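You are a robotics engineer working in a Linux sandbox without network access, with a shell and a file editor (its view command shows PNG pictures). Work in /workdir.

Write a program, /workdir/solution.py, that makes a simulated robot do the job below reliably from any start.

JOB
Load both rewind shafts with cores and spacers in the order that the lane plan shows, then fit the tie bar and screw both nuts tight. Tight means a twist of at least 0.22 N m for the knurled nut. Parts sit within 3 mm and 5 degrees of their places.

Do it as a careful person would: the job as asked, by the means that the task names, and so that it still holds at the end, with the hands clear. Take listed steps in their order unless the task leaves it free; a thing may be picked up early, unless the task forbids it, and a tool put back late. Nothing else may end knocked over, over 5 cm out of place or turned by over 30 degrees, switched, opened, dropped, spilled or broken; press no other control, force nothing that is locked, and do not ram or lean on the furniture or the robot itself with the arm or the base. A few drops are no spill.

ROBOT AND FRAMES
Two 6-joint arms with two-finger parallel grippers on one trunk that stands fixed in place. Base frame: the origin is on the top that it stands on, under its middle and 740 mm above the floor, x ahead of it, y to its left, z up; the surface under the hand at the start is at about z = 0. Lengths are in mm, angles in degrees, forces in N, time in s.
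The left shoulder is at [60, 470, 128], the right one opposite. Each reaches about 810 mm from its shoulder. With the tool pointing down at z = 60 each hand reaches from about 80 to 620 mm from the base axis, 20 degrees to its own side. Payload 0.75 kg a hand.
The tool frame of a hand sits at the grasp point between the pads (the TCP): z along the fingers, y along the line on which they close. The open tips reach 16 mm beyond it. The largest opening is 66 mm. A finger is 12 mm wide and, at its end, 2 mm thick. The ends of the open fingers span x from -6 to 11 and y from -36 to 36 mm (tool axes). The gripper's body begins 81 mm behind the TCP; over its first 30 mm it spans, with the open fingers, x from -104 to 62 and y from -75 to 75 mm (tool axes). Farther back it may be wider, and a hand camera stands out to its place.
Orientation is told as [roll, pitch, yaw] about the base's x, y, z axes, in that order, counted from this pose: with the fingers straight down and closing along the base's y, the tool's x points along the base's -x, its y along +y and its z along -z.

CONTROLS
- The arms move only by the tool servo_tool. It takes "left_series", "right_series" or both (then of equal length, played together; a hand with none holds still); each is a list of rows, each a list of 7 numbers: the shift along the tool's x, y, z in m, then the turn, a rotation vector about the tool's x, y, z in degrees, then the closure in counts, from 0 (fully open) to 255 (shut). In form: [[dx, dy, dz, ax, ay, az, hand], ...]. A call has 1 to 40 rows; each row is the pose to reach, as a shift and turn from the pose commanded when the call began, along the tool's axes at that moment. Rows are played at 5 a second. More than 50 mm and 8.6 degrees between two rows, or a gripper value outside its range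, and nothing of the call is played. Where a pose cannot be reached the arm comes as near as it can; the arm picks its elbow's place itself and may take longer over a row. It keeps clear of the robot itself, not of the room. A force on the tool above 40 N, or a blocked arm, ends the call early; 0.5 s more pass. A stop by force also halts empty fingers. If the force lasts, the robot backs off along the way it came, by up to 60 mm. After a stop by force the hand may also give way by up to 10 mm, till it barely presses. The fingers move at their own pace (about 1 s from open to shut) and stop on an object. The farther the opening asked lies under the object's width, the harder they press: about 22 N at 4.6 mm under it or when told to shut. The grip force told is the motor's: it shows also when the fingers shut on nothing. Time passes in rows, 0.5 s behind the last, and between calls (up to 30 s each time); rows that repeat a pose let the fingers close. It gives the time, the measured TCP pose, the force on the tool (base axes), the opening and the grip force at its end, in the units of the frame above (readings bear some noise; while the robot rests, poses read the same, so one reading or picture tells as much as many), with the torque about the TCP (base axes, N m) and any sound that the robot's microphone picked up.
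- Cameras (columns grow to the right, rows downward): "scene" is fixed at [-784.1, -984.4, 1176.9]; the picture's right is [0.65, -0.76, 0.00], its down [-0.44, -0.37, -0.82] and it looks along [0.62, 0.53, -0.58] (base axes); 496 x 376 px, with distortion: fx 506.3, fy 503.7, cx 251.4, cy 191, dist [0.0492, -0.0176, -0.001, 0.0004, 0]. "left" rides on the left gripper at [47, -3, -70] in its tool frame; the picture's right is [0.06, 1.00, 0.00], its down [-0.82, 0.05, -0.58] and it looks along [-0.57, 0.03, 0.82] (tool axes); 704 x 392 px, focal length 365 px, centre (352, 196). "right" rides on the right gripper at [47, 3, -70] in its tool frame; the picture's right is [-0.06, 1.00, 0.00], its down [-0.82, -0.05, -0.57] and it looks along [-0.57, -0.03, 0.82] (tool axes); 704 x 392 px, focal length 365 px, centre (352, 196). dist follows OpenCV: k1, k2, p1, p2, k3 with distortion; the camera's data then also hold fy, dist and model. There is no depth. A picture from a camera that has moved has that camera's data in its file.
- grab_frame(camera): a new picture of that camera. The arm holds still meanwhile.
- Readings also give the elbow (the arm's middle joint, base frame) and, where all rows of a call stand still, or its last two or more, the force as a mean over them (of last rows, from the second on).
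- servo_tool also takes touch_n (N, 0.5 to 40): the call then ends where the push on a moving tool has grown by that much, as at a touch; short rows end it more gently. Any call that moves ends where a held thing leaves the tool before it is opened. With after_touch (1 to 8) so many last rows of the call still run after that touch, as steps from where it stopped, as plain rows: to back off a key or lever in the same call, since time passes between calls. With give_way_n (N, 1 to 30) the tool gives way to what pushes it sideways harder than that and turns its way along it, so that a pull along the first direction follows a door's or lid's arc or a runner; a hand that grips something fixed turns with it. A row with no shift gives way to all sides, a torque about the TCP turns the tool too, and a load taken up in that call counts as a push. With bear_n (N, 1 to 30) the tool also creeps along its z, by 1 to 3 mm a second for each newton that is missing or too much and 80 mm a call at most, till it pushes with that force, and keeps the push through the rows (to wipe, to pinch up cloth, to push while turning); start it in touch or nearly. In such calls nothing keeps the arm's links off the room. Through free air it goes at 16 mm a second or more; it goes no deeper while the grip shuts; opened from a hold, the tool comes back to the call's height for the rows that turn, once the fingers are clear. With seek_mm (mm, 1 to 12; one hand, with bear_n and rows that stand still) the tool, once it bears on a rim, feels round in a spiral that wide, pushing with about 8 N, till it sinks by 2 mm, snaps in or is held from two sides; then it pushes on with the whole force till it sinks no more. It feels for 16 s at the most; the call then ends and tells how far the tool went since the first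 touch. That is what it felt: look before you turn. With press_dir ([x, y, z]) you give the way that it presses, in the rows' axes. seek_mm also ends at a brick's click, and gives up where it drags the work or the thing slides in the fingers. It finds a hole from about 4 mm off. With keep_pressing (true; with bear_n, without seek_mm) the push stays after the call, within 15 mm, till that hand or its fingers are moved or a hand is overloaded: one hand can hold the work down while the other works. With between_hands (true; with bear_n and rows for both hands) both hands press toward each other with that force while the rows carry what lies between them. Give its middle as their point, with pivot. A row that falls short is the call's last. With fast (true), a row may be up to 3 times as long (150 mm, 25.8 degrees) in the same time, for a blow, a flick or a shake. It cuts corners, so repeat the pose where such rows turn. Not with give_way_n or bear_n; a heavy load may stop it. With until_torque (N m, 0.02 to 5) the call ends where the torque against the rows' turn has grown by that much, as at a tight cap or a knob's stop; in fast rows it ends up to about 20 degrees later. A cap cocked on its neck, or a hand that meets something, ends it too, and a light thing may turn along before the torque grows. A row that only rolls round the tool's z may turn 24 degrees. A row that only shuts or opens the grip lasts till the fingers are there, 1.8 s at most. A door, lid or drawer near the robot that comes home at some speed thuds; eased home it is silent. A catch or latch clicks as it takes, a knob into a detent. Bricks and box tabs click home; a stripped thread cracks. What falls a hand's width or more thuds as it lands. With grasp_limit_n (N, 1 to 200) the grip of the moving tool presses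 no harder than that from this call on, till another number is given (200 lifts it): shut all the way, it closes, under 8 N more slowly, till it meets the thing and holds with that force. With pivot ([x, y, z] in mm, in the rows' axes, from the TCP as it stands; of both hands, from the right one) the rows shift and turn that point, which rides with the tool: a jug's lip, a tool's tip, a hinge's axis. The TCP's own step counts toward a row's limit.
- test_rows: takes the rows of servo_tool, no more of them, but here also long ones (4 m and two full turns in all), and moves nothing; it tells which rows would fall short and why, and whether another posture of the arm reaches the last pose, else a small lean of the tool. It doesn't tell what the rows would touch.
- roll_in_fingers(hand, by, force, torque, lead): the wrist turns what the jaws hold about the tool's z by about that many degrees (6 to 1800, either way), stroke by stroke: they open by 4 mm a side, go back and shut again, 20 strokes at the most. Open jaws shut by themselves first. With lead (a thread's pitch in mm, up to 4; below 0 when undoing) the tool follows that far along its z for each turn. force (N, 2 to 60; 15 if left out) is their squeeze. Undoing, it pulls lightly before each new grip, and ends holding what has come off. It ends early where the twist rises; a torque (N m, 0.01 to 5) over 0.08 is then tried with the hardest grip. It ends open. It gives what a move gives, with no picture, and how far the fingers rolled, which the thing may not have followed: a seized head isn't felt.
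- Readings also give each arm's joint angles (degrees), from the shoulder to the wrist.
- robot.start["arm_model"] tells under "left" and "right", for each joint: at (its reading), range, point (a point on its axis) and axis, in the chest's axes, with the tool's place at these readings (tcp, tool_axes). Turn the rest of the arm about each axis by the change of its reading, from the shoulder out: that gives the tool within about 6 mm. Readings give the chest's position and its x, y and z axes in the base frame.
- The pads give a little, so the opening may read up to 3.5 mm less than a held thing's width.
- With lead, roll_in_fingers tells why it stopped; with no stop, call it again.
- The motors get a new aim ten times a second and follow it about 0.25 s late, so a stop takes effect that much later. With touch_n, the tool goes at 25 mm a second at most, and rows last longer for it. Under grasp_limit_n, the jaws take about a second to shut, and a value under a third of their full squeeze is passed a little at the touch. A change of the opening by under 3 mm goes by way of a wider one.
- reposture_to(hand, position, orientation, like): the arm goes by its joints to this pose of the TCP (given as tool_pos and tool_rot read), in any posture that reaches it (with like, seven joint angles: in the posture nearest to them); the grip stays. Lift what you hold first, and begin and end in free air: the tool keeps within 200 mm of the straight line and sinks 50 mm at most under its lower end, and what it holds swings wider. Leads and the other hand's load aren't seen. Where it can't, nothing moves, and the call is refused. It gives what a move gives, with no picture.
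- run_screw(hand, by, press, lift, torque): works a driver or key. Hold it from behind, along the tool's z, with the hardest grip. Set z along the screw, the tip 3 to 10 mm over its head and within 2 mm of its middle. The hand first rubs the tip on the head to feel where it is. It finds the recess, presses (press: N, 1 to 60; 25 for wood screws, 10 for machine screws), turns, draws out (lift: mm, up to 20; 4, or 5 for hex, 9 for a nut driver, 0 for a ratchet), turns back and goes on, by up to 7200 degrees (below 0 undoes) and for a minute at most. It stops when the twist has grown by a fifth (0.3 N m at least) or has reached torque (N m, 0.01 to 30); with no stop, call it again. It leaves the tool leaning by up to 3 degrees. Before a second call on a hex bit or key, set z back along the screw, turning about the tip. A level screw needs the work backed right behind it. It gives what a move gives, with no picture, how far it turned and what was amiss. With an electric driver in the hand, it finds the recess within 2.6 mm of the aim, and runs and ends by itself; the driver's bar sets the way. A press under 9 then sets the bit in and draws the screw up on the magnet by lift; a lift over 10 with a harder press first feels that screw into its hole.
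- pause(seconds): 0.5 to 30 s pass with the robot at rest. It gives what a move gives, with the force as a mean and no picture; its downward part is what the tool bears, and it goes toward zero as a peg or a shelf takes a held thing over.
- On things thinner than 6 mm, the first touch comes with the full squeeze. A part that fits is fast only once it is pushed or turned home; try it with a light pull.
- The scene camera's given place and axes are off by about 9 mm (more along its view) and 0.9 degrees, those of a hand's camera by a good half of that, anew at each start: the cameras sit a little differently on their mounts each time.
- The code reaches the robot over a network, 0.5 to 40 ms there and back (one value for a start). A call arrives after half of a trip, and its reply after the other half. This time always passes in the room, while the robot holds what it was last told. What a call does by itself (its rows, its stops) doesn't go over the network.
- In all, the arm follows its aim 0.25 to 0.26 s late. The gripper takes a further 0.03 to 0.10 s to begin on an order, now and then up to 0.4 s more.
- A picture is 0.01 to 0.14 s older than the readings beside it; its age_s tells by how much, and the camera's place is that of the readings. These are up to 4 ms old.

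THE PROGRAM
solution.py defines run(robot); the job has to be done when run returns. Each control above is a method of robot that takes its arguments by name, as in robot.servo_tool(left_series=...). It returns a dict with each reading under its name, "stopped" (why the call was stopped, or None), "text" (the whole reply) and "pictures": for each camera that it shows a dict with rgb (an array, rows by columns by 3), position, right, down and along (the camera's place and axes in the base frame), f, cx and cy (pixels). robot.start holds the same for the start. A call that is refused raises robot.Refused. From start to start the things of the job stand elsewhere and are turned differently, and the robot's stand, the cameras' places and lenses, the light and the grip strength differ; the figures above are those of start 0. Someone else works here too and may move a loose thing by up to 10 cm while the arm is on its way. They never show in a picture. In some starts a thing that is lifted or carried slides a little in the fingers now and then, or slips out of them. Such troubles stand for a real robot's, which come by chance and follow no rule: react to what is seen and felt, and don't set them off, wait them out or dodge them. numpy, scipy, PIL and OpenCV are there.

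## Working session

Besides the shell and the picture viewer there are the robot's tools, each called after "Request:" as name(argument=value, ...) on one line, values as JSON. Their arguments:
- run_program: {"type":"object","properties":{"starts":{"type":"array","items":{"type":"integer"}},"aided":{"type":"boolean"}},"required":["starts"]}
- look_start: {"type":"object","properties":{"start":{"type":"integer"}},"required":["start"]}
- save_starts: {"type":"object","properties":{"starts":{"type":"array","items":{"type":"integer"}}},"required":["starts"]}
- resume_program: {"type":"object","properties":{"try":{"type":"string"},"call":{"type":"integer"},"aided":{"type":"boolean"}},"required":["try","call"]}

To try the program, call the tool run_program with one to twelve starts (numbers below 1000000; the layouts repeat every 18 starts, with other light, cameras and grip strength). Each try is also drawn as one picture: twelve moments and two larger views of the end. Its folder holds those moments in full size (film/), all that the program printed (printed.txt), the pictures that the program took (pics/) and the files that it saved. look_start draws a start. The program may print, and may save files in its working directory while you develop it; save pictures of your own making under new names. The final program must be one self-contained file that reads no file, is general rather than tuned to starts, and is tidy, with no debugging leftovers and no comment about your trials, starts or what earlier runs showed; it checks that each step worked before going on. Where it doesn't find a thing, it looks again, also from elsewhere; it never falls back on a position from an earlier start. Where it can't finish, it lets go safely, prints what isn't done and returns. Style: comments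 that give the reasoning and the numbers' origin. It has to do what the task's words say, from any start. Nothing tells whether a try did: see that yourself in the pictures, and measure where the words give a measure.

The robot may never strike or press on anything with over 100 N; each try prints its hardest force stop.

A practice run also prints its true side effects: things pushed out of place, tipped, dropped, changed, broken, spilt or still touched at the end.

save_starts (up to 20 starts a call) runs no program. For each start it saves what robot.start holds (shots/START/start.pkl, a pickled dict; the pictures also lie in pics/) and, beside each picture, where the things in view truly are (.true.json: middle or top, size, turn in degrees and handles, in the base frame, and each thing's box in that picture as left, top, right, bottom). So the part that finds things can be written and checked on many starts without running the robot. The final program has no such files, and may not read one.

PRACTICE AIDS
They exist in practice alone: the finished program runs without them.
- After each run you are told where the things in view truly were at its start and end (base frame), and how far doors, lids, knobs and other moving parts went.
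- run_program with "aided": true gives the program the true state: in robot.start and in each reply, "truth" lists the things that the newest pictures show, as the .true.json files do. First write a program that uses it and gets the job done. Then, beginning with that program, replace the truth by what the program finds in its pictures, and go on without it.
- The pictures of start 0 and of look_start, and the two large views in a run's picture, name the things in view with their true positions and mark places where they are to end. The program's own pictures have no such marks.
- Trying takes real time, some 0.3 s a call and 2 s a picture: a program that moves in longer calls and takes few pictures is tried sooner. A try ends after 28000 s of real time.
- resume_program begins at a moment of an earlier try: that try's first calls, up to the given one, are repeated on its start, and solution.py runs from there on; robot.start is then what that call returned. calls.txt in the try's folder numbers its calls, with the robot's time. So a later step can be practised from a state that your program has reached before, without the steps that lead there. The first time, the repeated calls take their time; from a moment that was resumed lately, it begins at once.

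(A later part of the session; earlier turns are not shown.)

```bash
cd /workdir && ls && wc -l src/*.py && cat src/10_head.py src/20_kin.py
```

```text
__pycache__
dev
pics
runs
shots
solution.py
src
start0
   60 src/10_head.py
  138 src/20_kin.py
  265 src/30_see.py
  237 src/40_world.py
  257 src/50_arm.py
  469 src/60_job.py
 1426 total
"""Load two rewind shafts by the lane plan, fit the tie bar and tighten both nuts.

The arms' readings are off by degrees, so the program first surveys the table with both hand
cameras and fits each arm's errors to the round parts that it sees. All later moves go through
that fit. Every part is looked at again just before it is gripped, measured in the fingers
before it is fitted, and checked once it has been let go.

Lengths are in mm and angles in degrees, in the base frame unless said otherwise.
"""
import itertools
from collections import Counter, namedtuple
from contextlib import suppress
from functools import partial

import cv2
import numpy as np
from numpy.linalg import norm
from scipy.ndimage import gaussian_filter1d
from scipy.optimize import least_squares
from scipy.spatial.transform import Rotation

# ---------------------------------------------------------------------------------------------
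# The things of the job, as measured in the hand cameras' pictures
# ---------------------------------------------------------------------------------------------

# A round thing's outline: a tube with these radii and this height, whose foot lies at `foot`.
Round = namedtuple('Round', 'name colour outer inner height foot')
CORES = {h: Round(f'core {h} mm', 'brown', 23.5, 19.6, h, 0) for h in (15, 22, 30)}
SPACERS = {colour: Round(f'spacer {h} mm', colour, 26.0, 19.6, h, 0)
           for colour, h in (('yellow', 15), ('blue', 22), ('red', 30))}
NUT = Round('nut', 'black', 18.0, 0, 12, 5)            # the knurled head, on a 5 mm hub
COLLARS = {'A': Round('collar A', 'green', 34.0, 0, 6, 14),
           'B': Round('collar B', 'black', 34.0, 0, 6, 14)}
HOLE = Round('tie bar', 'hole', 6.0, 0, 0, 12)         # the bar is found by its two holes
ROUNDS = [*CORES.values(), *SPACERS.values(), NUT, HOLE, *COLLARS.values()]

SHAFT_PITCH = 116.0                # between the shafts, and between the bar's holes
SHAFT_RADIUS = 19.0                # it tapers over its top 10 mm
CHAMFER = 1.2                      # at both ends of a ring's bore
SEAT_Z, SHAFT_TOP_Z, STUD_TOP_Z = 20.0, 124.0, 147.5
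PLATE_HALF, PLATE_Z = (115.0, 55.0), 14.0
BAR_HALF = np.array([84.0, 17.0, 6.0])
THREAD_LEAD = 1.5                  # M10
THREAD_START_Z, NUT_SEAT_Z = 144.5, 136.0  # a nut's foot when set on its stud, and on the bar
BOARD_LEAN = 27.0                  # the lane plan and the leaflet lean back from the upright
HEADER_WIDTH, HEADER_Z = 148.0, 29.0       # the field under the lane plan's first column
COLUMN_PITCH, PLAN_SCALE = 165.0, 1.65     # a ring is drawn 1.65 times as high as it is

X, Y, Z = np.eye(3)
ALL_ROUND = range(-180, 180, 15)


class Trouble(Exception):
    """A step did not work."""


class Slipped(Trouble):
    """The part is no longer between the fingers."""


# ---------------------------------------------------------------------------------------------
# Geometry and kinematics
# ---------------------------------------------------------------------------------------------

# Link sizes from robot.start["arm_model"]. The left arm is the right one's mirror image.
SIDES = ('left', 'right')
MIRROR = {'left': -1, 'right': 1}
SHOULDER = {'left': np.array([60.0, 470.0, 128.0]), 'right': np.array([60.0, -470.0, 128.0])}
UPPER_ARM = np.array([59.55, 0.0, 300.0])
FOREARM, WRIST_TO_TCP = 300.0, 199.7
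JOINT_LOW = np.array([-170, -95, 20, -170, 10, -168])      # some degrees inside the true ranges,
JOINT_HIGH = np.array([170, 66, 168, 170, 122, 168])       # and short of a stretched elbow
FINGERS_DOWN = np.diag([-1.0, 1.0, -1.0])


def turn(axis, degrees):
    """Matrix of a turn about a unit axis; an array of angles gives an array of matrices."""
    angle = np.radians(degrees)[..., None, None]
    cross = np.array([[0, -axis[2], axis[1]], [axis[2], 0, -axis[0]], [-axis[1], axis[0], 0]])
    return np.eye(3) + np.sin(angle) * cross + (1 - np.cos(angle)) * (cross @ cross)


def from_rotvec(degrees):
    return cv2.Rodrigues(np.radians(np.array(degrees, float)))[0]


def to_rotvec(matrix):
    return Rotation.from_matrix(matrix).as_rotvec(degrees=True)


def unit(vector):
    return vector / norm(vector, axis=-1, keepdims=True)


def bearing(vector):
    return np.degrees(np.arctan2(vector[1], vector[0]))


def wrapped(degrees, period=360):
    return (degrees + period / 2) % period - period / 2


def at_height(place, z):
    return np.array([place[0], place[1], z], float)


def hand_axes(yaw, lean=0.0):
    """Tool axes with the camera looking toward `yaw` and the fingers leaning that way."""
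    return turn(Z, yaw) @ turn(Y, -lean) @ FINGERS_DOWN


def link_frames(side, q):
    """Places of the elbow and the wrist, and the axes after each joint, for angles (..., 6)."""
    m = MIRROR[side]
    frames = [np.eye(3)]
    for i, axis in enumerate((m * Z, Y, Y, m * Z, Y, m * Z)):
        frames.append(frames[-1] @ turn(axis, q[..., i]))
    elbow = SHOULDER[side] + frames[2] @ UPPER_ARM
    return elbow, elbow + FOREARM * frames[3][..., 2], frames[1:]


def forward(side, q):
    """The TCP's place and axes as the robot reads them."""
    _, wrist, frames = link_frames(side, q)
    return wrist + WRIST_TO_TCP * frames[5][..., 2], frames[5]


def inverse(side, place, axes):
    """Joint angles for a pose as read, elbow up. Out of reach, the arm comes out stretched."""
    m = MIRROR[side]
    wrist = place - WRIST_TO_TCP * axes[:, 2] - SHOULDER[side]
    span, upper = norm(wrist), norm(UPPER_ARM)
    crank = np.degrees(np.arctan2(UPPER_ARM[0], UPPER_ARM[2]))
    bend, lift = np.degrees(np.arccos(np.clip(
        [(span ** 2 - upper ** 2 - FOREARM ** 2) / (2 * upper * FOREARM),
         (span ** 2 + upper ** 2 - FOREARM ** 2) / (2 * upper * span)], -1, 1)))
    waist = bearing(wrist)
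    shoulder = np.degrees(np.arctan2(norm(wrist[:2]), wrist[2])) - lift - crank
    elbow = bend + crank
    rest = (turn(Z, waist) @ turn(Y, shoulder + elbow)).T @ axes
    return np.array([m * waist, shoulder, elbow, m * bearing(rest[:, 2]),
                     np.degrees(np.arccos(np.clip(rest[2, 2], -1, 1))),
                     m * bearing([-rest[2, 0], rest[2, 1]])])


def reachable(q):
    return bool(np.all((q >= JOINT_LOW) & (q <= JOINT_HIGH)))


class ArmErrors:
    """How an arm and its camera truly stand against their readings; `World.adjust` fits it."""

    # Expected size of each value: the joints' zeros (the wrist's give the 2 to 6 degrees that
    # the task tells of), their sag per 100 mm of the hand's lever, the stand's shift and tilt,
    # and the camera's shift and turn on its mount.
    SPREAD = np.array([0.6, 0.4, 0.6, 2.5, 2.5, 2.5, 0.08, 0.15, 0.5, 0.5,
                       5, 3, 3, 0.3, 0.3, 3.5, 3.5, 5.5, 0.4, 0.4, 0.4])

    def __init__(self, side, camera_place, camera_axes, values=None):
        self.side, self.given_mount = side, (camera_place, camera_axes)
        self.values = np.zeros(len(self.SPREAD)) if values is None else values
        self.zeros, self.sag, self.shift, tilt, moved, turned = np.split(
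            self.values, [6, 10, 13, 15, 18])
        self.tilt = from_rotvec([*tilt, 0])
        self.mount = camera_place + moved, from_rotvec(turned) @ camera_axes   # tool frame

    def changed(self, step):
        return ArmErrors(self.side, *self.given_mount, self.values + step)

    def joint_errors(self, q):
        elbow, wrist, frames = link_frames(self.side, q)
        hand = wrist + 85 * frames[5][..., 2]               # about the hand's centre of mass
        joints = ((SHOULDER[self.side], frames[1][..., 1], 400), (elbow, frames[2][..., 1], 280),
                  (wrist, frames[3][..., 2], 0), (wrist, frames[4][..., 1], 0))
        errors = np.zeros(np.shape(q)) + self.zeros
        for i, (point, axis, usual) in enumerate(joints):
            arm = hand - point
            lever = arm[..., 0] * axis[..., 1] - arm[..., 1] * axis[..., 0]
            errors[..., i + 1] += self.sag[i] * (lever - usual) / 100
        return errors

    def tool(self, q):
        """The TCP's true place and axes at these joint readings."""
        place, axes = forward(self.side, q + self.joint_errors(q))
        foot = SHOULDER[self.side]
        return foot + self.shift + (place - foot) @ self.tilt.T, self.tilt @ axes

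    def camera(self, q):
        place, axes = self.tool(q)
        return place + axes @ self.mount[0], axes @ self.mount[1]

    def joints(self, place, axes):
        """The joint readings at which the TCP truly has this pose."""
        foot = SHOULDER[self.side]
        q = inverse(self.side, foot + (place - foot - self.shift) @ self.tilt, self.tilt.T @ axes)
        return q - self.joint_errors(q - self.zeros)
```

```bash
cd /workdir && cat src/30_see.py
```

```text
# ---------------------------------------------------------------------------------------------
# Reading a picture
# ---------------------------------------------------------------------------------------------

DARK = 0.42            # the black fingers stay under this share of the table's brightness
EDGE_NOISE = 0.35      # pixels
FARTHEST_X = 620.0     # beyond this, the table lies behind the boards

# A round thing's centre in the camera's frame, the matrix that turns a miss of that centre into
# standard deviations, and how much of the outline speaks for it.
Fit = namedtuple('Fit', 'centre weight support')
Sighting = namedtuple('Sighting', 'side q fits')
# Edge points with their outward normals, their blobs' numbers, and whether grey lies beyond them.
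Edges = namedtuple('Edges', 'points normals blob on_grey')
# A held part's centre in the tool's frame, the hand's lean at which the part is level, and by
# how much the part is then turned against the hand.
Grip = namedtuple('Grip', 'centre lean skew', defaults=(0,))


def sample(image, pixels):
    pixels = np.asarray(pixels, np.float32)
    return cv2.remap(image, pixels, None, cv2.INTER_LINEAR, borderMode=cv2.BORDER_REPLICATE)


def colour_masks(image):
    hue, sat, value = cv2.split(cv2.cvtColor(image, cv2.COLOR_RGB2HSV))
    tinted = sat * value > 0.07
    return {'brown': tinted & (hue > 18) & (hue < 42) & (sat > 0.2) & (sat < 0.7),
            'yellow': tinted & (hue > 42) & (hue < 65) & (sat > 0.35),
            'red': tinted & ((hue < 12) | (hue > 340)) & (sat > 0.45),
            'blue': tinted & (hue > 205) & (hue < 235) & (sat > 0.4),
            'green': tinted & (hue > 115) & (hue < 165) & (sat > 0.35),
            'black': (value < 0.5) & (sat * value < 0.09),
            'hole': (value < 0.38) & (sat * value < 0.09)}


def outline(image, mask):
    """A mask's edge points, to a fraction of a pixel.

    Edges against the fingers or the picture's border are not a thing's own and are left out.
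    """
    mask = mask.astype(np.uint8)
    labels = cv2.connectedComponents(mask)[1]
    rows = [[0, 0, 1, 0, 0]]                      # a point on the border, so that there is one
    for contour in cv2.findContours(mask, cv2.RETR_LIST, cv2.CHAIN_APPROX_NONE)[0]:
        if len(contour) >= 16:
            x, y = contour[:, 0].T
            points = gaussian_filter1d(contour[:, 0].astype(float), 1.5, axis=0, mode='wrap')
            along = np.roll(points, -1, axis=0) - np.roll(points, 1, axis=0) + 1e-9
            rows.append(np.c_[points, unit(along[:, ::-1] * [-1, 1]), labels[y, x]])
    points, normals, blob = np.hsplit(np.vstack(rows).astype(float), [2, 4])
    steps = np.arange(-2, 3.01, 0.5)
    colours = sample(image, points[:, None] + steps[:, None] * normals[:, None])
    light = colours ** 2                          # the lens blurs light, not grey levels
    jump = light[:, 0] - light[:, -1] + 1e-6
    share = np.einsum('ijk,ik->ij', light - light[:, -1:], jump) / (jump ** 2).sum(1)[:, None]
    points += normals * (steps[0] + 0.5 * (share.clip(0, 1).sum(1) - 0.5))[:, None]
    inside, outside = colours[:, 0], colours[:, -1]
    own = ((outside.max(1) > DARK) & (np.abs(inside - outside).max(1) > 0.15)
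           & (points > 2).all(1) & (points < np.array(mask.shape[::-1]) - 3).all(1))
    return Edges(points[own], normals[own], blob[own, 0], np.ptp(outside[own], axis=1) < 0.15)


def tube_misses(rays, centre, kind):
    """By what angle (radians) rays from the origin pass outside a tube that stands along z."""
    slope = rays[:, :2] / rays[:, 2:]
    middle = slope * centre[2] - centre[:2]
    drift = (middle * slope).sum(1)
    half = kind.height / 2
    nearest = np.clip(-drift / ((slope ** 2).sum(1) + 1e-12), -half, half)
    misses = []
    for radius, z in ((kind.outer, nearest), (kind.inner, (half - CHAMFER) * np.sign(drift))):
        point = middle + slope * z[:, None]
        reach = norm(point, axis=1)
        slant = np.hypot(1, (point * slope).sum(1) / reach)
        misses.append((reach - radius) / slant * np.abs(rays[:, 2] / (centre[2] + z)))
    outside, inside = misses[0], -misses[1]
    return np.maximum(outside, inside) if kind.inner else outside


def coverage(rays, centre):
    """The share of all directions round a centre in which there are rays."""
    middle = rays[:, :2] / rays[:, 2:] * centre[2] - centre[:2]
    return len(set(bearing(middle.T) // 15)) / 24


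def bar_rim():
    """Points on the top edges of the bar and of its front hole, with their outward normals."""
    length, width, top = BAR_HALF
    rim = [((x, side * width, top), side * Y) for x in range(-30, 83, 4) for side in (-1, 1)]
    rim += [((length, y, top), X) for y in np.linspace(-15, 15, 24)]
    rim += [((SHAFT_PITCH / 2, 0, top) + HOLE.outer * way, -way) for way in turn(Z, ALL_ROUND) @ X]
    return np.array(rim).transpose(1, 0, 2)


class Shot:
    """A hand camera's picture, scaled so that the table is white, and the arm's joint angles."""

    def __init__(self, side, q, picture):
        self.side, self.q, self.focal = side, q, picture['f']
        self.middle = np.array([picture['cx'], picture['cy']]) - 0.5
        image = picture['rgb'].astype(np.float32)
        some = image[::4, ::4].reshape(-1, 3)
        value = some.max(1)
        pale = (np.ptp(some, axis=1) < 0.22 * value) & (value > 0.6 * np.percentile(value, 95))
        self.image = image / np.median(some[pale] if pale.any() else some, axis=0)
        self.masks = colour_masks(cv2.GaussianBlur(self.image, (0, 0), 0.7))

    def rays(self, pixels):
        return np.c_[(pixels - self.middle) / self.focal, np.ones(len(pixels))]

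    def pixels(self, points):
        """Where points of the camera's frame show."""
        return points[..., :2] / np.maximum(points[..., 2:], 1) * self.focal + self.middle

    def sightings(self, place, axes, fingers, slack):
        """The round things that stand upright on the table, seen from this camera pose.

        A thing's size tells its distance, which must agree with the table's to within the share
        `slack`. That sorts out the drawings on the boards.
        """
        found = []
        for colour, mask in self.masks.items():
            kinds = [kind for kind in ROUNDS if kind.colour == colour]
            edges = outline(self.image, mask & ~fingers)
            for blob in np.unique(edges.blob):
                points = edges.points[(edges.blob == blob) & edges.on_grey]
                fits = {kind: self.fit_upright(points, kind, place, axes, slack) for kind in kinds}
                fits = {kind: fit for kind, fit in fits.items() if fit}
                if fits:
                    found.append(Sighting(self.side, self.q, fits))
        return found

    def fit_upright(self, points, kind, place, axes, slack):
        """Fit an upright round thing to edge points. None if they are not its outline."""
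        rays = self.rays(points) @ axes.T
        enough = 16 if kind is HOLE else 32
        if len(rays) < enough or rays[:, 2].max() > -0.25:
            return None
        drop = kind.foot + kind.height / 2 - place[2]
        middle, sides, _ = cv2.minAreaRect((rays[:, :2] / rays[:, 2:] * drop).astype(np.float32))
        if (not 1.3 - slack < min(sides) / kind.outer < 2.5 + 2 * slack or max(sides) > 3 * min(sides)
                or place[0] + middle[0] > FARTHEST_X):
            return None
        hull = cv2.convexHull(points.astype(np.float32))
        on_hull = np.array([cv2.pointPolygonTest(hull, point, True) < 1.5 for point in points])
        if on_hull.sum() < enough:
            return None

        def misses(values, used):
            # The fourth value is a margin by which the whole outline seems to have grown.
            return np.r_[self.focal * tube_misses(rays[used], values[:3], kind) - values[3],
                         values[3] * np.sqrt(used.sum() / 12)]

        values, used = np.array([*middle, drop, 0]), on_hull
        for _ in range(2):
            fit = least_squares(misses, values, args=(used,), loss='soft_l1', f_scale=0.5,
                                x_scale='jac', ftol=1e-3, max_nfev=20)
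            values = fit.x
            every = misses(values, np.ones(len(rays), bool))[:-1]
            used = np.abs(every) < 1.2
            if used.sum() < enough:
                return None
        centre = values[:3]
        if (abs(centre[2] / drop - 1) > slack or coverage(rays[used], centre) < 0.55
                or np.mean(every > 2.5) > 0.08 or used.mean() < 0.45):
            return None
        # Neighbouring edge points err together: count the outline as 12 independent pieces.
        spread = np.linalg.inv(fit.jac.T @ fit.jac)[:3, :3] * used.sum() / 12
        spread += np.eye(3) * (norm(centre) / self.focal) ** 2
        weight = np.linalg.inv(np.linalg.cholesky(spread)) / EDGE_NOISE @ axes
        return Fit(centre @ axes, weight, np.maximum(2 - every ** 2, 0).sum())

    def fit_held(self, kind, mount, grip):
        """How a ring or nut lies in the fingers, fitted from how it lay. None if it isn't seen."""
        edges = outline(self.image, self.masks[kind.colour])

        def misses(values, pixels):
            axes = hand_axes(0, values[3])
            return self.focal * tube_misses(self.rays(pixels) @ (axes @ mount[1]).T,
                                            axes @ (values[:3] - mount[0]), kind)

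        values = before = np.r_[grip.centre, grip.lean]
        for gate in (50, 20, 6, 2):
            now = misses(values, edges.points)
            used = (np.abs(now) < gate) & (misses(values, edges.points + edges.normals) > now + 0.9)
            if used.sum() < 100:
                return None
            values = least_squares(
                lambda values: np.r_[misses(values, edges.points[used]),
                                     (values - before) * [0.2, 1, 0.5, 0.3]],
                values, loss='soft_l1', ftol=1e-4).x
        dbg('held', kind.name, before, values, used.sum(), misses(values, edges.points[used]).std())  # DEV
        return Grip(values[:3], values[3])

    def fit_bar(self, centre, axes):
        """How far the bar lies off a pose in the camera's frame: (x, y, z, pitch, yaw), or None.

        A coarse search for most contrast across the rim comes first, then a fit to the edges.
        """
        rim, normals = bar_rim()

        def posed(values):
            return (centre + values[..., :3] @ axes.T,
                    axes @ turn(Y, values[..., 3]) @ turn(Z, values[..., 4]))

        def jumps(values, outward, step):
            place, turned = posed(values)
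            inner, outer = (sample(self.image, self.pixels(
                place[..., None, :] + (rim + (outward + by) * normals) @ turned.swapaxes(-1, -2)))
                for by in (-step, step))
            return norm(outer - inner, axis=-1)

        def misses(values, rays):
            place, turned = posed(values)
            camera, rays = -place @ turned, rays @ turned
            on_top = camera + rays * (BAR_HALF[2] - camera[2]) / rays[:, 2:]
            return ((on_top - rim) * normals).sum(1)

        grid = np.mgrid[-12:13:1.5, 0:1, -6:7:2, -16:17, -1.5:2:1.5].reshape(5, -1).T
        values = grid[np.argmax(jumps(grid, 0, 1).clip(0, 0.4).sum(1) - norm(grid, axis=1) / 5)]
        for reach in (2.5, 1.5, 1):
            outward = np.linspace(-reach, reach, 41)
            found = jumps(values, outward[:, None, None], 0.4)
            used = found.max(0) > 0.12
            place, turned = posed(values)
            peaks = outward @ found ** 6 / (found ** 6 + 1e-12).sum(0)
            rays = place + (rim + peaks[:, None] * normals) @ turned.T
            values = least_squares(lambda values: np.r_[misses(values, rays)[used], values / 100],
                                   values, loss='cauchy', f_scale=0.2).x
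        share = np.mean(used & (np.abs(misses(values, rays)) < 0.4))
        dbg('bar', values, share)  # DEV
        return values if share > 0.5 else None

    def colours_at(self, points, place, axes):
        """For each colour, whether it shows at these points, seen from this camera pose."""
        pixels = self.pixels((points - place) @ axes)
        inside = ((pixels > 0) & (pixels < self.image.shape[1::-1])).all(-1)
        return {colour: inside & (sample(mask.astype(np.float32), pixels) > 0.5)
                for colour, mask in self.masks.items()}


def fingertip_corners(grey):
    """The two corners at the end of each open finger, where its edges' lines cross."""
    dark = cv2.morphologyEx((grey < DARK).astype(np.uint8), cv2.MORPH_OPEN, np.ones((3, 3)))
    points, normals = outline(np.dstack([grey] * 3), dark)[:2]
    corners = []
    for inward in (1, -1):
        aside = inward * (grey.shape[1] / 2 - points[:, 0])
        near = (aside > 60) & (aside < 250) & (points[:, 1] > 90) & (points[:, 1] < 280)
        tip = points[near][np.argmin(0.6 * aside[near] + points[near, 1])]
        near &= norm(points - tip, axis=1) < 90
        facing = bearing([inward * normals[:, 0], normals[:, 1]])
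        lines = []
        for low, high in ((-130, -90), (-35, 0), (10, 45)):     # far edge, end, near edge
            edge = points[near & (facing > low) & (facing < high)].astype(np.float32)
            if len(edge) < 5:
                return None
            dx, dy, x, y = cv2.fitLine(edge, cv2.DIST_HUBER, 0.3, 0.01, 0.01).ravel()
            lines.append([dy, -dx, dx * y - dy * x])
        crossings = np.cross(lines[:2], lines[1:])
        corners.extend(crossings[:, :2] / crossings[:, 2:])
    return np.array(corners)
```

```bash
cd /workdir && cat src/40_world.py src/50_arm.py
```

```text
# ---------------------------------------------------------------------------------------------
# What is known of the table
# ---------------------------------------------------------------------------------------------

# The corners of the open fingertips in the tool's frame, in the order of `fingertip_corners`.
FINGERTIPS = np.array([[x, y, 16.3] for y in (-33, 33) for x in (8.7, -1.7)])

# A loose part, the yaws at which a hand can grip it, and the round things that it is known by.
Part = namedtuple('Part', 'kind place yaws things')
# Something in the way: a box turned by `yaw`, grown sideways by `radius`, from the table to `top`.
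Block = namedtuple('Block', 'place radius top half yaw', defaults=((0, 0), 0))


def lengthwise(a, b):
    yaw = bearing(a.place - b.place)
    return yaw, yaw + 180


def distance(block, points):
    flat = np.abs((points[..., :2] - block.place) @ turn(Z, block.yaw)[:2, :2]) - block.half
    return np.maximum(norm(np.maximum(flat, 0), axis=-1) - block.radius, points[..., 2] - block.top)


class Thing:
    """A round thing at one place. Once it has been moved, it is a new Thing."""

    def __init__(self):
        self.place, self.kind, self.there = np.zeros(2), None, True
        self.sightings, self.support = [], Counter()

    def add(self, seen, place):
        """The kind is the one whose outline has most support over all sightings."""
        self.sightings.append(seen)
        self.place = self.place + (place - self.place) / len(self.sightings)
        self.support.update({kind: fit.support for kind, fit in seen.fits.items()})
        self.kind = max(self.support, key=self.support.get)

    @property
    def centre(self):
        return at_height(self.place, self.kind.foot + self.kind.height / 2)


class World:
    """The things on the table and both arms' errors, fitted together to all sightings."""

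    def __init__(self, start):
        self.errors, self.fingers, self.fingertips, self.things = {}, {}, {}, []
        self.collars = {}
        for side in SIDES:
            place, axes = read_pose(start, side)
            picture = start['pictures'][side]
            view = np.column_stack([picture[name] for name in ('right', 'down', 'along')])
            self.errors[side] = ArmErrors(side, (picture['position'] - place) @ axes, axes.T @ view)

    def camera(self, shot):
        return self.errors[shot.side].camera(shot.q)

    def present(self, kind=None):
        return [thing for thing in self.things if thing.there and kind in (None, thing.kind)]

    def calibrate(self, shots):
        """Find the things and the arms' errors from the survey's pictures."""
        for side in SIDES:
            own = [shot for shot in shots if shot.side == side]
            # What is dark in nearly all pictures is a finger.
            grey = np.percentile([shot.image.mean(2) for shot in own], 85, axis=0)
            self.fingers[side] = cv2.dilate((grey < 0.5).astype(np.uint8), np.ones((3, 3))) > 0
            corners = fingertip_corners(grey.astype(np.float32))
            if corners is not None:
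                self.fingertips[side] = own[0].rays(corners)[:, :2]
        # At first the places are off by centimetres, and only the things' known heights are
        # used. Then sightings are joined, ever more strictly as the fit gets better.
        for slack, distances in ((0.3, (0, 35, 20)), (0.1, (12, 8))):
            seen = [one for shot in shots for one in self.sightings(shot, slack)]
            for within in distances:
                self.things = []
                for one in seen:
                    self.join(one, within)
                self.adjust()
        self.things = [thing for thing in self.things if len(thing.sightings) > 1]
        pairs = self.pairs(*COLLARS.values())
        self.collars = dict(zip(COLLARS, pairs[0])) if pairs else {}

    def pairs(self, first, second):
        """Pairs of things as far apart as the shafts, the best seen first."""
        pairs = [(a, b) for a in self.present(first) for b in self.present(second)
                 if abs(norm(a.place - b.place) - SHAFT_PITCH) < 3]
        return sorted(pairs, key=lambda pair: -min(len(thing.sightings) for thing in pair))

    def parts(self, kind):
        """The loose parts of a kind. If no core is of this height, any core may turn out to be."""
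        if kind is HOLE:
            return [Part(kind, (a.place + b.place) / 2, lengthwise(a, b), (a, b))
                    for a, b in self.pairs(HOLE, HOLE)]
        things = self.present(kind) or [thing for thing in self.present() if kind in thing.support]
        return [Part(kind, thing.place, ALL_ROUND, (thing,)) for thing in things]

    def take_in(self, shot):
        """Add what a picture taken with the hand open shows. Gives the things seen."""
        seen = []
        for one in self.sightings(shot):
            kind, place = self.locate(one)
            if kind in COLLARS.values() or distance(self.plate(), at_height(place, 0)) > 12:
                seen.append(self.join(one, 3))
        self.adjust()
        return seen

    def sightings(self, shot, slack=0.1):
        return shot.sightings(*self.camera(shot), self.fingers[shot.side], slack)

    def locate(self, seen):
        """What a sighting most likely shows, and where on the table."""
        kind = max(seen.fits, key=lambda kind: seen.fits[kind].support)
        camera, axes = self.camera(seen)
        ray = axes @ seen.fits[kind].centre
        return kind, (camera + ray * (kind.foot + kind.height / 2 - camera[2]) / ray[2])[:2]

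    def join(self, seen, within):
        """Add a sighting to the thing that it shows, or to a new one."""
        kind, place = self.locate(seen)
        near = [thing for thing in self.present()
                if norm(thing.place - place) < within and thing.kind.outer == kind.outer
                and thing.kind.colour == kind.colour]
        if not near:
            near = [Thing()]
            self.things += near
        near[0].add(seen, place)
        return near[0]

    def adjust(self):
        """Gauss-Newton on both arms' errors and all places, with little weight on outliers."""
        size = len(ArmErrors.SPREAD)
        kinds = [thing.kind for thing in self.things]
        centres = np.array([thing.centre for thing in self.things])
        for limit in (30, 10, 5, 3, 3, 3):
            normal = np.diag(np.r_[np.tile(ArmErrors.SPREAD ** -2.0, 2), np.full(centres[:, :2].size, 1e-6)])
            pull = np.zeros(len(normal))
            for number, side in enumerate(SIDES):
                own, errors = slice(number * size, (number + 1) * size), self.errors[side]
                rows = [(i, seen.q, *seen.fits[kinds[i]][:2]) for i, thing in enumerate(self.things)
                        for seen in thing.sightings if seen.side == side and kinds[i] in seen.fits]
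                if not rows:
                    raise Trouble(f'the {side} camera shows none of the parts')
                which, q, measured, weights = map(np.array, zip(*rows))

                def misses(errors, shift=0):
                    camera, axes = errors.camera(q)
                    expected = np.einsum('ni,nij->nj', centres[which] + shift - camera, axes)
                    return np.vstack([np.einsum('nij,nj->ni', weights, expected - measured),
                                      self.fingertip_misses(errors)])

                now = misses(errors)
                slopes = np.zeros((*now.shape, len(normal)))
                slopes[..., own] = np.stack([misses(errors.changed(step)) - now
                                             for step in np.eye(size) / 100], axis=-1) * 100
                for k, shift in enumerate((X, Y)):
                    slopes[range(len(which)), :, 2 * size + 2 * which + k] = (
                        misses(errors, shift) - now)[:len(which)]
                trust = 1 / np.hypot(1, norm(now, axis=1, keepdims=True) / limit)
                slopes = (slopes * trust[..., None]).reshape(now.size, -1)
                normal += slopes.T @ slopes
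                pull += slopes.T @ (now * trust).ravel()
                pull[own] += errors.values / ArmErrors.SPREAD ** 2
                self.last = getattr(self, 'last', {}); self.last[side] = (which, now)  # DEV
            step = -np.linalg.solve(normal, pull)
            self.normal = normal  # DEV
            for side, change in zip(SIDES, step[:2 * size].reshape(2, -1)):
                self.errors[side] = self.errors[side].changed(change)
            centres[:, :2] += step[2 * size:].reshape(-1, 2)
        for thing, centre in zip(self.things, centres):
            thing.place = centre[:2]

    def fingertip_misses(self, errors):
        """The fingertips tie the camera to the tool. They show to about 0.002 radians."""
        if errors.side not in self.fingertips:
            return np.zeros((0, 3))
        tips = (FINGERTIPS - errors.mount[0]) @ errors.mount[1]
        return np.c_[(tips[:, :2] / tips[:, 2:] - self.fingertips[errors.side]) / 0.002, np.zeros(4)]

    def plate(self):
        a, b = self.collars.values()
        return Block((a.place + b.place) / 2, 0, PLATE_Z, PLATE_HALF, lengthwise(a, b)[0])

    def blocks(self, but=()):
        """All that a hand must keep off, but for these things."""
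        blocks = [self.plate(), Block((0, 0), 50, 130), Block((-15, 0), 35, 600)]     # the mast
        for side in SIDES:
            blocks += [Block(SHOULDER[side][:2], 112, 20), Block(SHOULDER[side][:2], 85, 170)]
        for collar in self.collars.values():
            blocks += [Block(collar.place, 26, SHAFT_TOP_Z + 12), Block(collar.place, 12, STUD_TOP_Z)]
        for bar in self.parts(HOLE):
            if bar.things[0] not in but:
                blocks.append(Block(bar.place, 0, HOLE.foot, BAR_HALF[:2], bar.yaws[0]))
        return blocks + [Block(thing.place, thing.kind.outer, thing.kind.foot + thing.kind.height)
                         for thing in self.present() if thing not in but]


def find_header(world, shots):
    """The middle of the lane plan's green "SHAFT A" field, and the yaw that faces the board."""
    best, found = 60, None
    for shot in shots:
        place, axes = world.camera(shot)
        edges = outline(shot.image, shot.masks['green'])
        for blob in np.unique(edges.blob):
            rays = shot.rays(edges.points[edges.blob == blob]) @ axes.T
            flat = place[:2] + rays[:, :2] / rays[:, 2:] * (HEADER_Z - place[2])
            middle, sides, angle = cv2.minAreaRect(flat.astype(np.float32))
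            miss = abs(max(sides) - HEADER_WIDTH - 10)       # the slanting view adds some length
            if miss < best and 25 < min(sides) < 70 and rays[:, 2].max() < 0:
                best = miss
                found = at_height(middle, HEADER_Z), wrapped(angle + 90 * (sides[0] > sides[1]), 180)
    return found


def read_lanes(shot, camera, header, yaw):
    """The rings of each shaft from the bottom up. None unless both columns fill their shafts."""
    _, left, up = (turn(Z, yaw) @ turn(Y, BOARD_LEAN)).T
    rise, aside = np.mgrid[5:215, -60:61:2]
    names = ['brown', *SPACERS]
    lanes = {}
    for name, column in (('A', 0), ('B', -COLUMN_PITCH)):
        shown = shot.colours_at(header + rise[..., None] * up + (column + aside[..., None]) * left,
                                *camera)
        shares = np.array([shown[colour].mean(1) for colour in names])
        rows = np.flatnonzero(shares.max(0) > 0.15)
        lanes[name] = []
        for colour, field in itertools.groupby(rows, key=lambda row: shares[:, row].argmax()):
            height = (np.ptp(list(field)) + 1) / PLAN_SCALE
            if height > 8:
                lanes[name].append(SPACERS.get(names[colour])
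                                   or CORES[min(CORES, key=lambda h: abs(h - height))])
                dbg(name, names[colour], height)  # DEV
        if abs(sum(ring.height for ring in lanes[name]) - (SHAFT_TOP_Z - SEAT_Z)) > 2:
            return None
    return lanes


# ---------------------------------------------------------------------------------------------
# Moving an arm
# ---------------------------------------------------------------------------------------------

OPEN, SHUT, WIDEST, FULL_SQUEEZE = 0, 255, 66.0, 200
PINCH = np.array([3.5, 0.0, 15.0])     # the fingers toe in, so they grip here, at their tips
ON_AXIS = PINCH * Z                    # beside it, on the axis about which the wrist rolls
LOOK_Z = 42.0
TRAVEL_Z = 195.0                       # the tallest ring then hangs 28 mm over the studs


def grip_width(kind):
    return 2 * (BAR_HALF[1] if kind is HOLE else kind.outer)


def joint_lag(side, q, heading=0):
    """By how much the joints come to rest off their commands, as the readings show it.

    They hang under the arm's weight, and friction holds them back against the way they last
    went. At the shoulder both grow with the reach, to a centimetre at the hand.
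    """
    reach = norm((link_frames(side, q)[1] - SHOULDER[side])[:2]) / 100
    hang = np.array([0, 0.36 * reach - 0.3, 0.55, 0, -0.15, 0])
    return hang - heading * np.array([0.13, 0.2 * reach + 0.15, 0.4, 0.1, 0.18, 0.18])


class Arm:
    """One arm, moved by joint angles, with its sag and friction allowed for."""

    def __init__(self, robot, side, world):
        self.robot, self.side, self.world = robot, side, world
        self.heading = np.zeros(6)         # which way each joint last went, from -1 to 1
        self.extra_lag = np.zeros(6)       # what the last free moves showed beyond `joint_lag`
        self.doubt = 0.0                   # 1 when a stop has just left the command unknown
        self.closure, self.holding = OPEN, None
        self.read(robot.start)
        self.command = self.q - joint_lag(side, self.q)

    def read(self, reply):
        self.reply = reply
        self.q = inverse(self.side, *read_pose(reply, self.side))
        self.gap = reply[f'{self.side}_finger_gap']

    @property
    def errors(self):
        return self.world.errors[self.side]

    def pose(self, point=PINCH):
        """Where this point of the tool truly is, and the tool's axes."""
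        place, axes = self.errors.tool(self.q)
        return place + axes @ point, axes

    def outward(self, place):
        return bearing(place[:2] - SHOULDER[self.side][:2])

    def joints(self, place, axes, point=PINCH):
        return self.errors.joints(place - axes @ point, axes)

    def send(self, rows, command, **options):
        """Play rows that lead to this joint command. False if the call ended early."""
        rows = [[*map(float, row), self.closure] for row in rows]
        self.read(self.robot.servo_tool(**{f'{self.side}_series': rows}, **options))
        whole = not self.reply['stopped'] and 'out of reach' not in self.reply['text']
        if not whole: dbg('STOPPED', [l for l in self.reply['text'].split('\n') if not l.startswith(('left_', 'right_', 'chest', 'time')) and 'joints allow' not in l])  # DEV
        self.command = np.array(command)
        if not whole:
            self.command, self.doubt = self.q - joint_lag(self.side, self.q) - self.extra_lag, 1.0
        # The pads give, so the opening may read 3.5 mm under the part's width.
        if self.holding and not -5.5 < self.gap - grip_width(self.holding) < 2:
            dbg('SLIPPED', self.holding.name, self.gap, self.pose()[0])  # DEV
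            self.release()
            raise Slipped('a part slipped out of the fingers')
        return whole

    def rows(self, commands):
        """Joint commands as shifts and turns from the pose commanded now."""
        place, axes = forward(self.side, self.command)
        places, turns = forward(self.side, np.array(commands))
        return np.c_[(places - place) @ axes / 1000, to_rotvec(axes.T @ turns)]

    def follow(self, path, speed=35.0, free=True):
        """Go through these joint angles at `speed` mm a row. False if it was stopped."""
        stops, last = [self.command], self.q
        for q in path:
            self.heading = np.clip(self.heading + (q - last) / 0.04, -1, 1)
            stops.append(q - joint_lag(self.side, q, self.heading) - self.extra_lag)
            last = q
        stops = np.clip(stops, JOINT_LOW - 6, JOINT_HIGH + 3)
        places, turns = forward(self.side, stops)
        angles = norm(to_rotvec(turns[:-1].transpose(0, 2, 1) @ turns[1:]), axis=1)
        # A row may turn 8.6 degrees. The last rows are short, so that nothing overshoots.
        cost = np.r_[0, np.cumsum(np.maximum(norm(np.diff(places, axis=0), axis=1) / speed,
                                             angles / 7.5) + 1e-6)]
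        steps = np.r_[np.ones(int(cost[-1])), 0.7, 0.35, 0.1, 0]
        marks = np.cumsum(steps) / steps.sum() * cost[-1]
        rows = np.array([np.interp(marks, cost, column) for column in stops.T]).T
        # 22 rows keep a call's rotation vectors under half a turn.
        for part in np.array_split(rows, -(-len(rows) // 22)):
            if not self.send(self.rows(part), part[-1]):
                return False
        if free:
            self.command += 0.6 * self.doubt * (self.q - last)
            self.extra_lag += 0.6 * (1 - self.doubt) * (self.q - last)
            self.doubt *= 0.8
        return True

    def line(self, start, end, point=PINCH):
        """Joint angles along the straight line between two poses, every 5 mm or 3 degrees."""
        turned = to_rotvec(end[1] @ start[1].T)
        count = int(max(norm(end[0] - start[0]) / 5, norm(turned) / 3)) + 2
        return [self.joints(start[0] + share * (end[0] - start[0]),
                            from_rotvec(share * turned) @ start[1], point)
                for share in np.linspace(0, 1, count)[1:]]

    def move(self, place, axes=None, point=PINCH, speed=25.0, free=True):
        """Bring a point of the tool straight to a place; with no axes the hand doesn't turn."""
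        start = self.pose(point)
        end = place, start[1] if axes is None else axes
        return self.follow(self.line(start, end, point), speed, free)

    def aloft(self, place, axes):
        """This pose at travelling height, leaning outward where the elbow would be stretched."""
        place = at_height(place, max(place[2], TRAVEL_Z))
        across = unit(np.cross(place - SHOULDER[self.side], Z))
        for _ in range(40):
            if self.joints(place, axes)[2] < 35:
                axes = turn(across, 1) @ axes
        return place, axes

    def travel(self, place, axes):
        """Go up, over the shafts and straight down to a pose. False if it was stopped."""
        start, over = self.aloft(*self.pose()), self.aloft(place, axes)
        path, end = self.line(self.pose(), start), self.joints(*over)
        for q in np.linspace(path[-1], end, int(np.abs(end - path[-1]).max() / 3) + 2)[1:]:
            tcp, turned = self.errors.tool(q)
            dip = max(TRAVEL_Z - (tcp + turned @ PINCH)[2], 0)
            path.append(self.errors.joints(tcp + dip * Z, turned))
        return self.follow(path) and (place[2] >= TRAVEL_Z or self.move(place, axes))

    def settle(self, place, axes, point=PINCH, aside=0.5, above=3.0):
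        """Bring a point of the tool to a place, to within `aside` sideways and `above` in height.

        The shoulder sticks most, so where a slight tilt of the hand will do, it is left alone.
        """
        def misses(q):
            tcp, turned = self.errors.tool(q)
            return (np.r_[tcp + turned @ point - place, to_rotvec(turned @ axes.T)]
                    / (aside, aside, above, 1, 1, aside))

        lag_before = self.extra_lag.copy()
        for n in range(10):
            now = misses(self.q)
            dbg('  settle', n, now * (aside, aside, above, 1, 1, aside), self.extra_lag, self.q[2].round())  # DEV
            if max(norm(now[:2]), *abs(now)) < 1:
                return True
            if n > 1 and now[2] * above > 6.5:     # it rests on something: don't press
                self.extra_lag = lag_before
                return False
            free = np.delete(np.eye(6), 1, axis=0) / 10
            slopes = np.column_stack([misses(self.q + step) - now for step in free])
            q = self.q - np.linalg.lstsq(slopes, now, rcond=None)[0] @ free
            if not (self.follow([q]) if abs(misses(q)).max() < 0.7 and abs(q - self.q).max() < 1.5
                    else self.move(place, axes, point, speed=15)):
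                return False
        return abs(misses(self.q)).max() < 3

    @property
    def rolled(self):
        """The last joint's angle, clockwise when the fingers point down."""
        return MIRROR[self.side] * self.q[5]

    @property
    def twist(self):
        """The torque with which the hand turns what it holds clockwise, in N m."""
        return -np.dot(self.reply[f'{self.side}_moment'], forward(self.side, self.q)[1][:, 2])

    def roll(self, by, step=24.0, **options):
        """Turn the last joint alone, `step` degrees a row. False if it was stopped."""
        rows = np.linspace(0, by * np.eye(6)[5], int(abs(by) / step) + 2)[1:]
        self.heading[5] = np.sign(MIRROR[self.side] * by)
        return self.send(rows, self.command + MIRROR[self.side] * rows[-1], **options)

    def grasp(self, kind, squeeze=FULL_SQUEEZE):
        """Shut on a part. The fingers take a second, and may begin half a second late."""
        self.closure, self.holding = SHUT, kind
        self.send(np.zeros((7, 6)), self.command, grasp_limit_n=squeeze)

    def release(self, opening=WIDEST):
        self.closure, self.holding = round(SHUT * (1 - opening / WIDEST)), None
        self.send(np.zeros((6, 6)), self.command)

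    def clear_of_itself(self, place, axes):
        """Whether the robot will let the pinch come here, with 6 mm to spare toward its base."""
        q = self.joints(place + 6 * unit(at_height(SHOULDER[self.side] - place, 0)), axes)
        rows = [[*row, self.closure] for row in self.rows([q]).tolist()]
        return "robot's body" not in self.robot.test_rows(**{f'{self.side}_series': rows})['text']

    def shoot(self):
        return Shot(self.side, self.q, self.robot.grab_frame(camera=self.side)['pictures'][self.side])


def read_pose(reply, side):
    angles = Rotation.from_euler('xyz', reply[f'{side}_tool_rot'], degrees=True)
    return np.array(reply[f'{side}_tool_pos']), angles.as_matrix() @ FINGERS_DOWN


# ---------------------------------------------------------------------------------------------
# Choosing how a hand stands
# ---------------------------------------------------------------------------------------------

def hand_points():
    """Points all over the open hand, from the pinch, in the tool's axes."""
    points = []
    for low, high in (((-22, -75, -111), (22, 75, -81)),        # the fingers' rail
                      ((-33, -40, -200), (33, 40, -81)),        # the motor and the wrist
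                      ((-104, -21, -140), (-33, 21, -100)),     # the bracket in front
                      ((33, -10, -90), (62, 10, -68))):         # the camera
        points += itertools.product(*(np.linspace(a, b, int((b - a) / 16) + 2)
                                      for a, b in zip(low, high)))
    for z in np.linspace(-80, 16, 9):                           # the fingers taper to their tips
        back, front, outer = (np.interp(z, (-40, 16), ends) for ends in ((-25, -3), (25, 10), (57, 36)))
        points += itertools.product(np.linspace(back, front, 3), (-outer, -33, 33, outer), [z])
    return np.array(points) - PINCH


HAND = hand_points()


def looking_place(place, yaw, lean):
    """Where the pinch waits for a last look: over all parts, and back so that the whole part shows."""
    back = 8 + (LOOK_Z - place[2]) * np.tan(np.radians(lean))
    return at_height(place, LOOK_Z) - back * turn(Z, yaw) @ X


def stances(arm, places, yaws, lean, blocks):
    """Costs and yaws, best first, with which the pinch reaches these places (the lowest first)."""
    # The boards stand at least 50 mm behind any part, and lean away from it.
    board_x = max(places[0][0] + 48, 470)
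    blocks = [block for block in blocks if distance(block, at_height(places[0], 0)) < 220]
    found = []
    for yaw in yaws:
        axes = hand_axes(yaw, lean)
        postures = [arm.joints(place, axes) for place in places]
        if not all(map(reachable, postures)):
            continue
        points = places[0] + HAND @ axes.T
        if places[0][2] < LOOK_Z:
            points = np.vstack([points, looking_place(places[0], yaw, lean) + HAND @ axes.T])
        before_boards = ([board_x, 0, 0] - points) @ turn(Y, BOARD_LEAN)[:, 0]
        room = np.min([before_boards, *(distance(block, points) for block in blocks)])
        _, _, elbow, twist, pitch, roll = postures[-1]
        if room > 4:
            found.append((abs(lean) / 8 + max(55 - elbow, 0) / 8 + abs(twist) / 30 + (roll / 120) ** 2
                          + max(pitch - 112, 30 - pitch, 0) / 5 + max(22 - room, 0) ** 2 / 60, yaw))
    return sorted(found)
```

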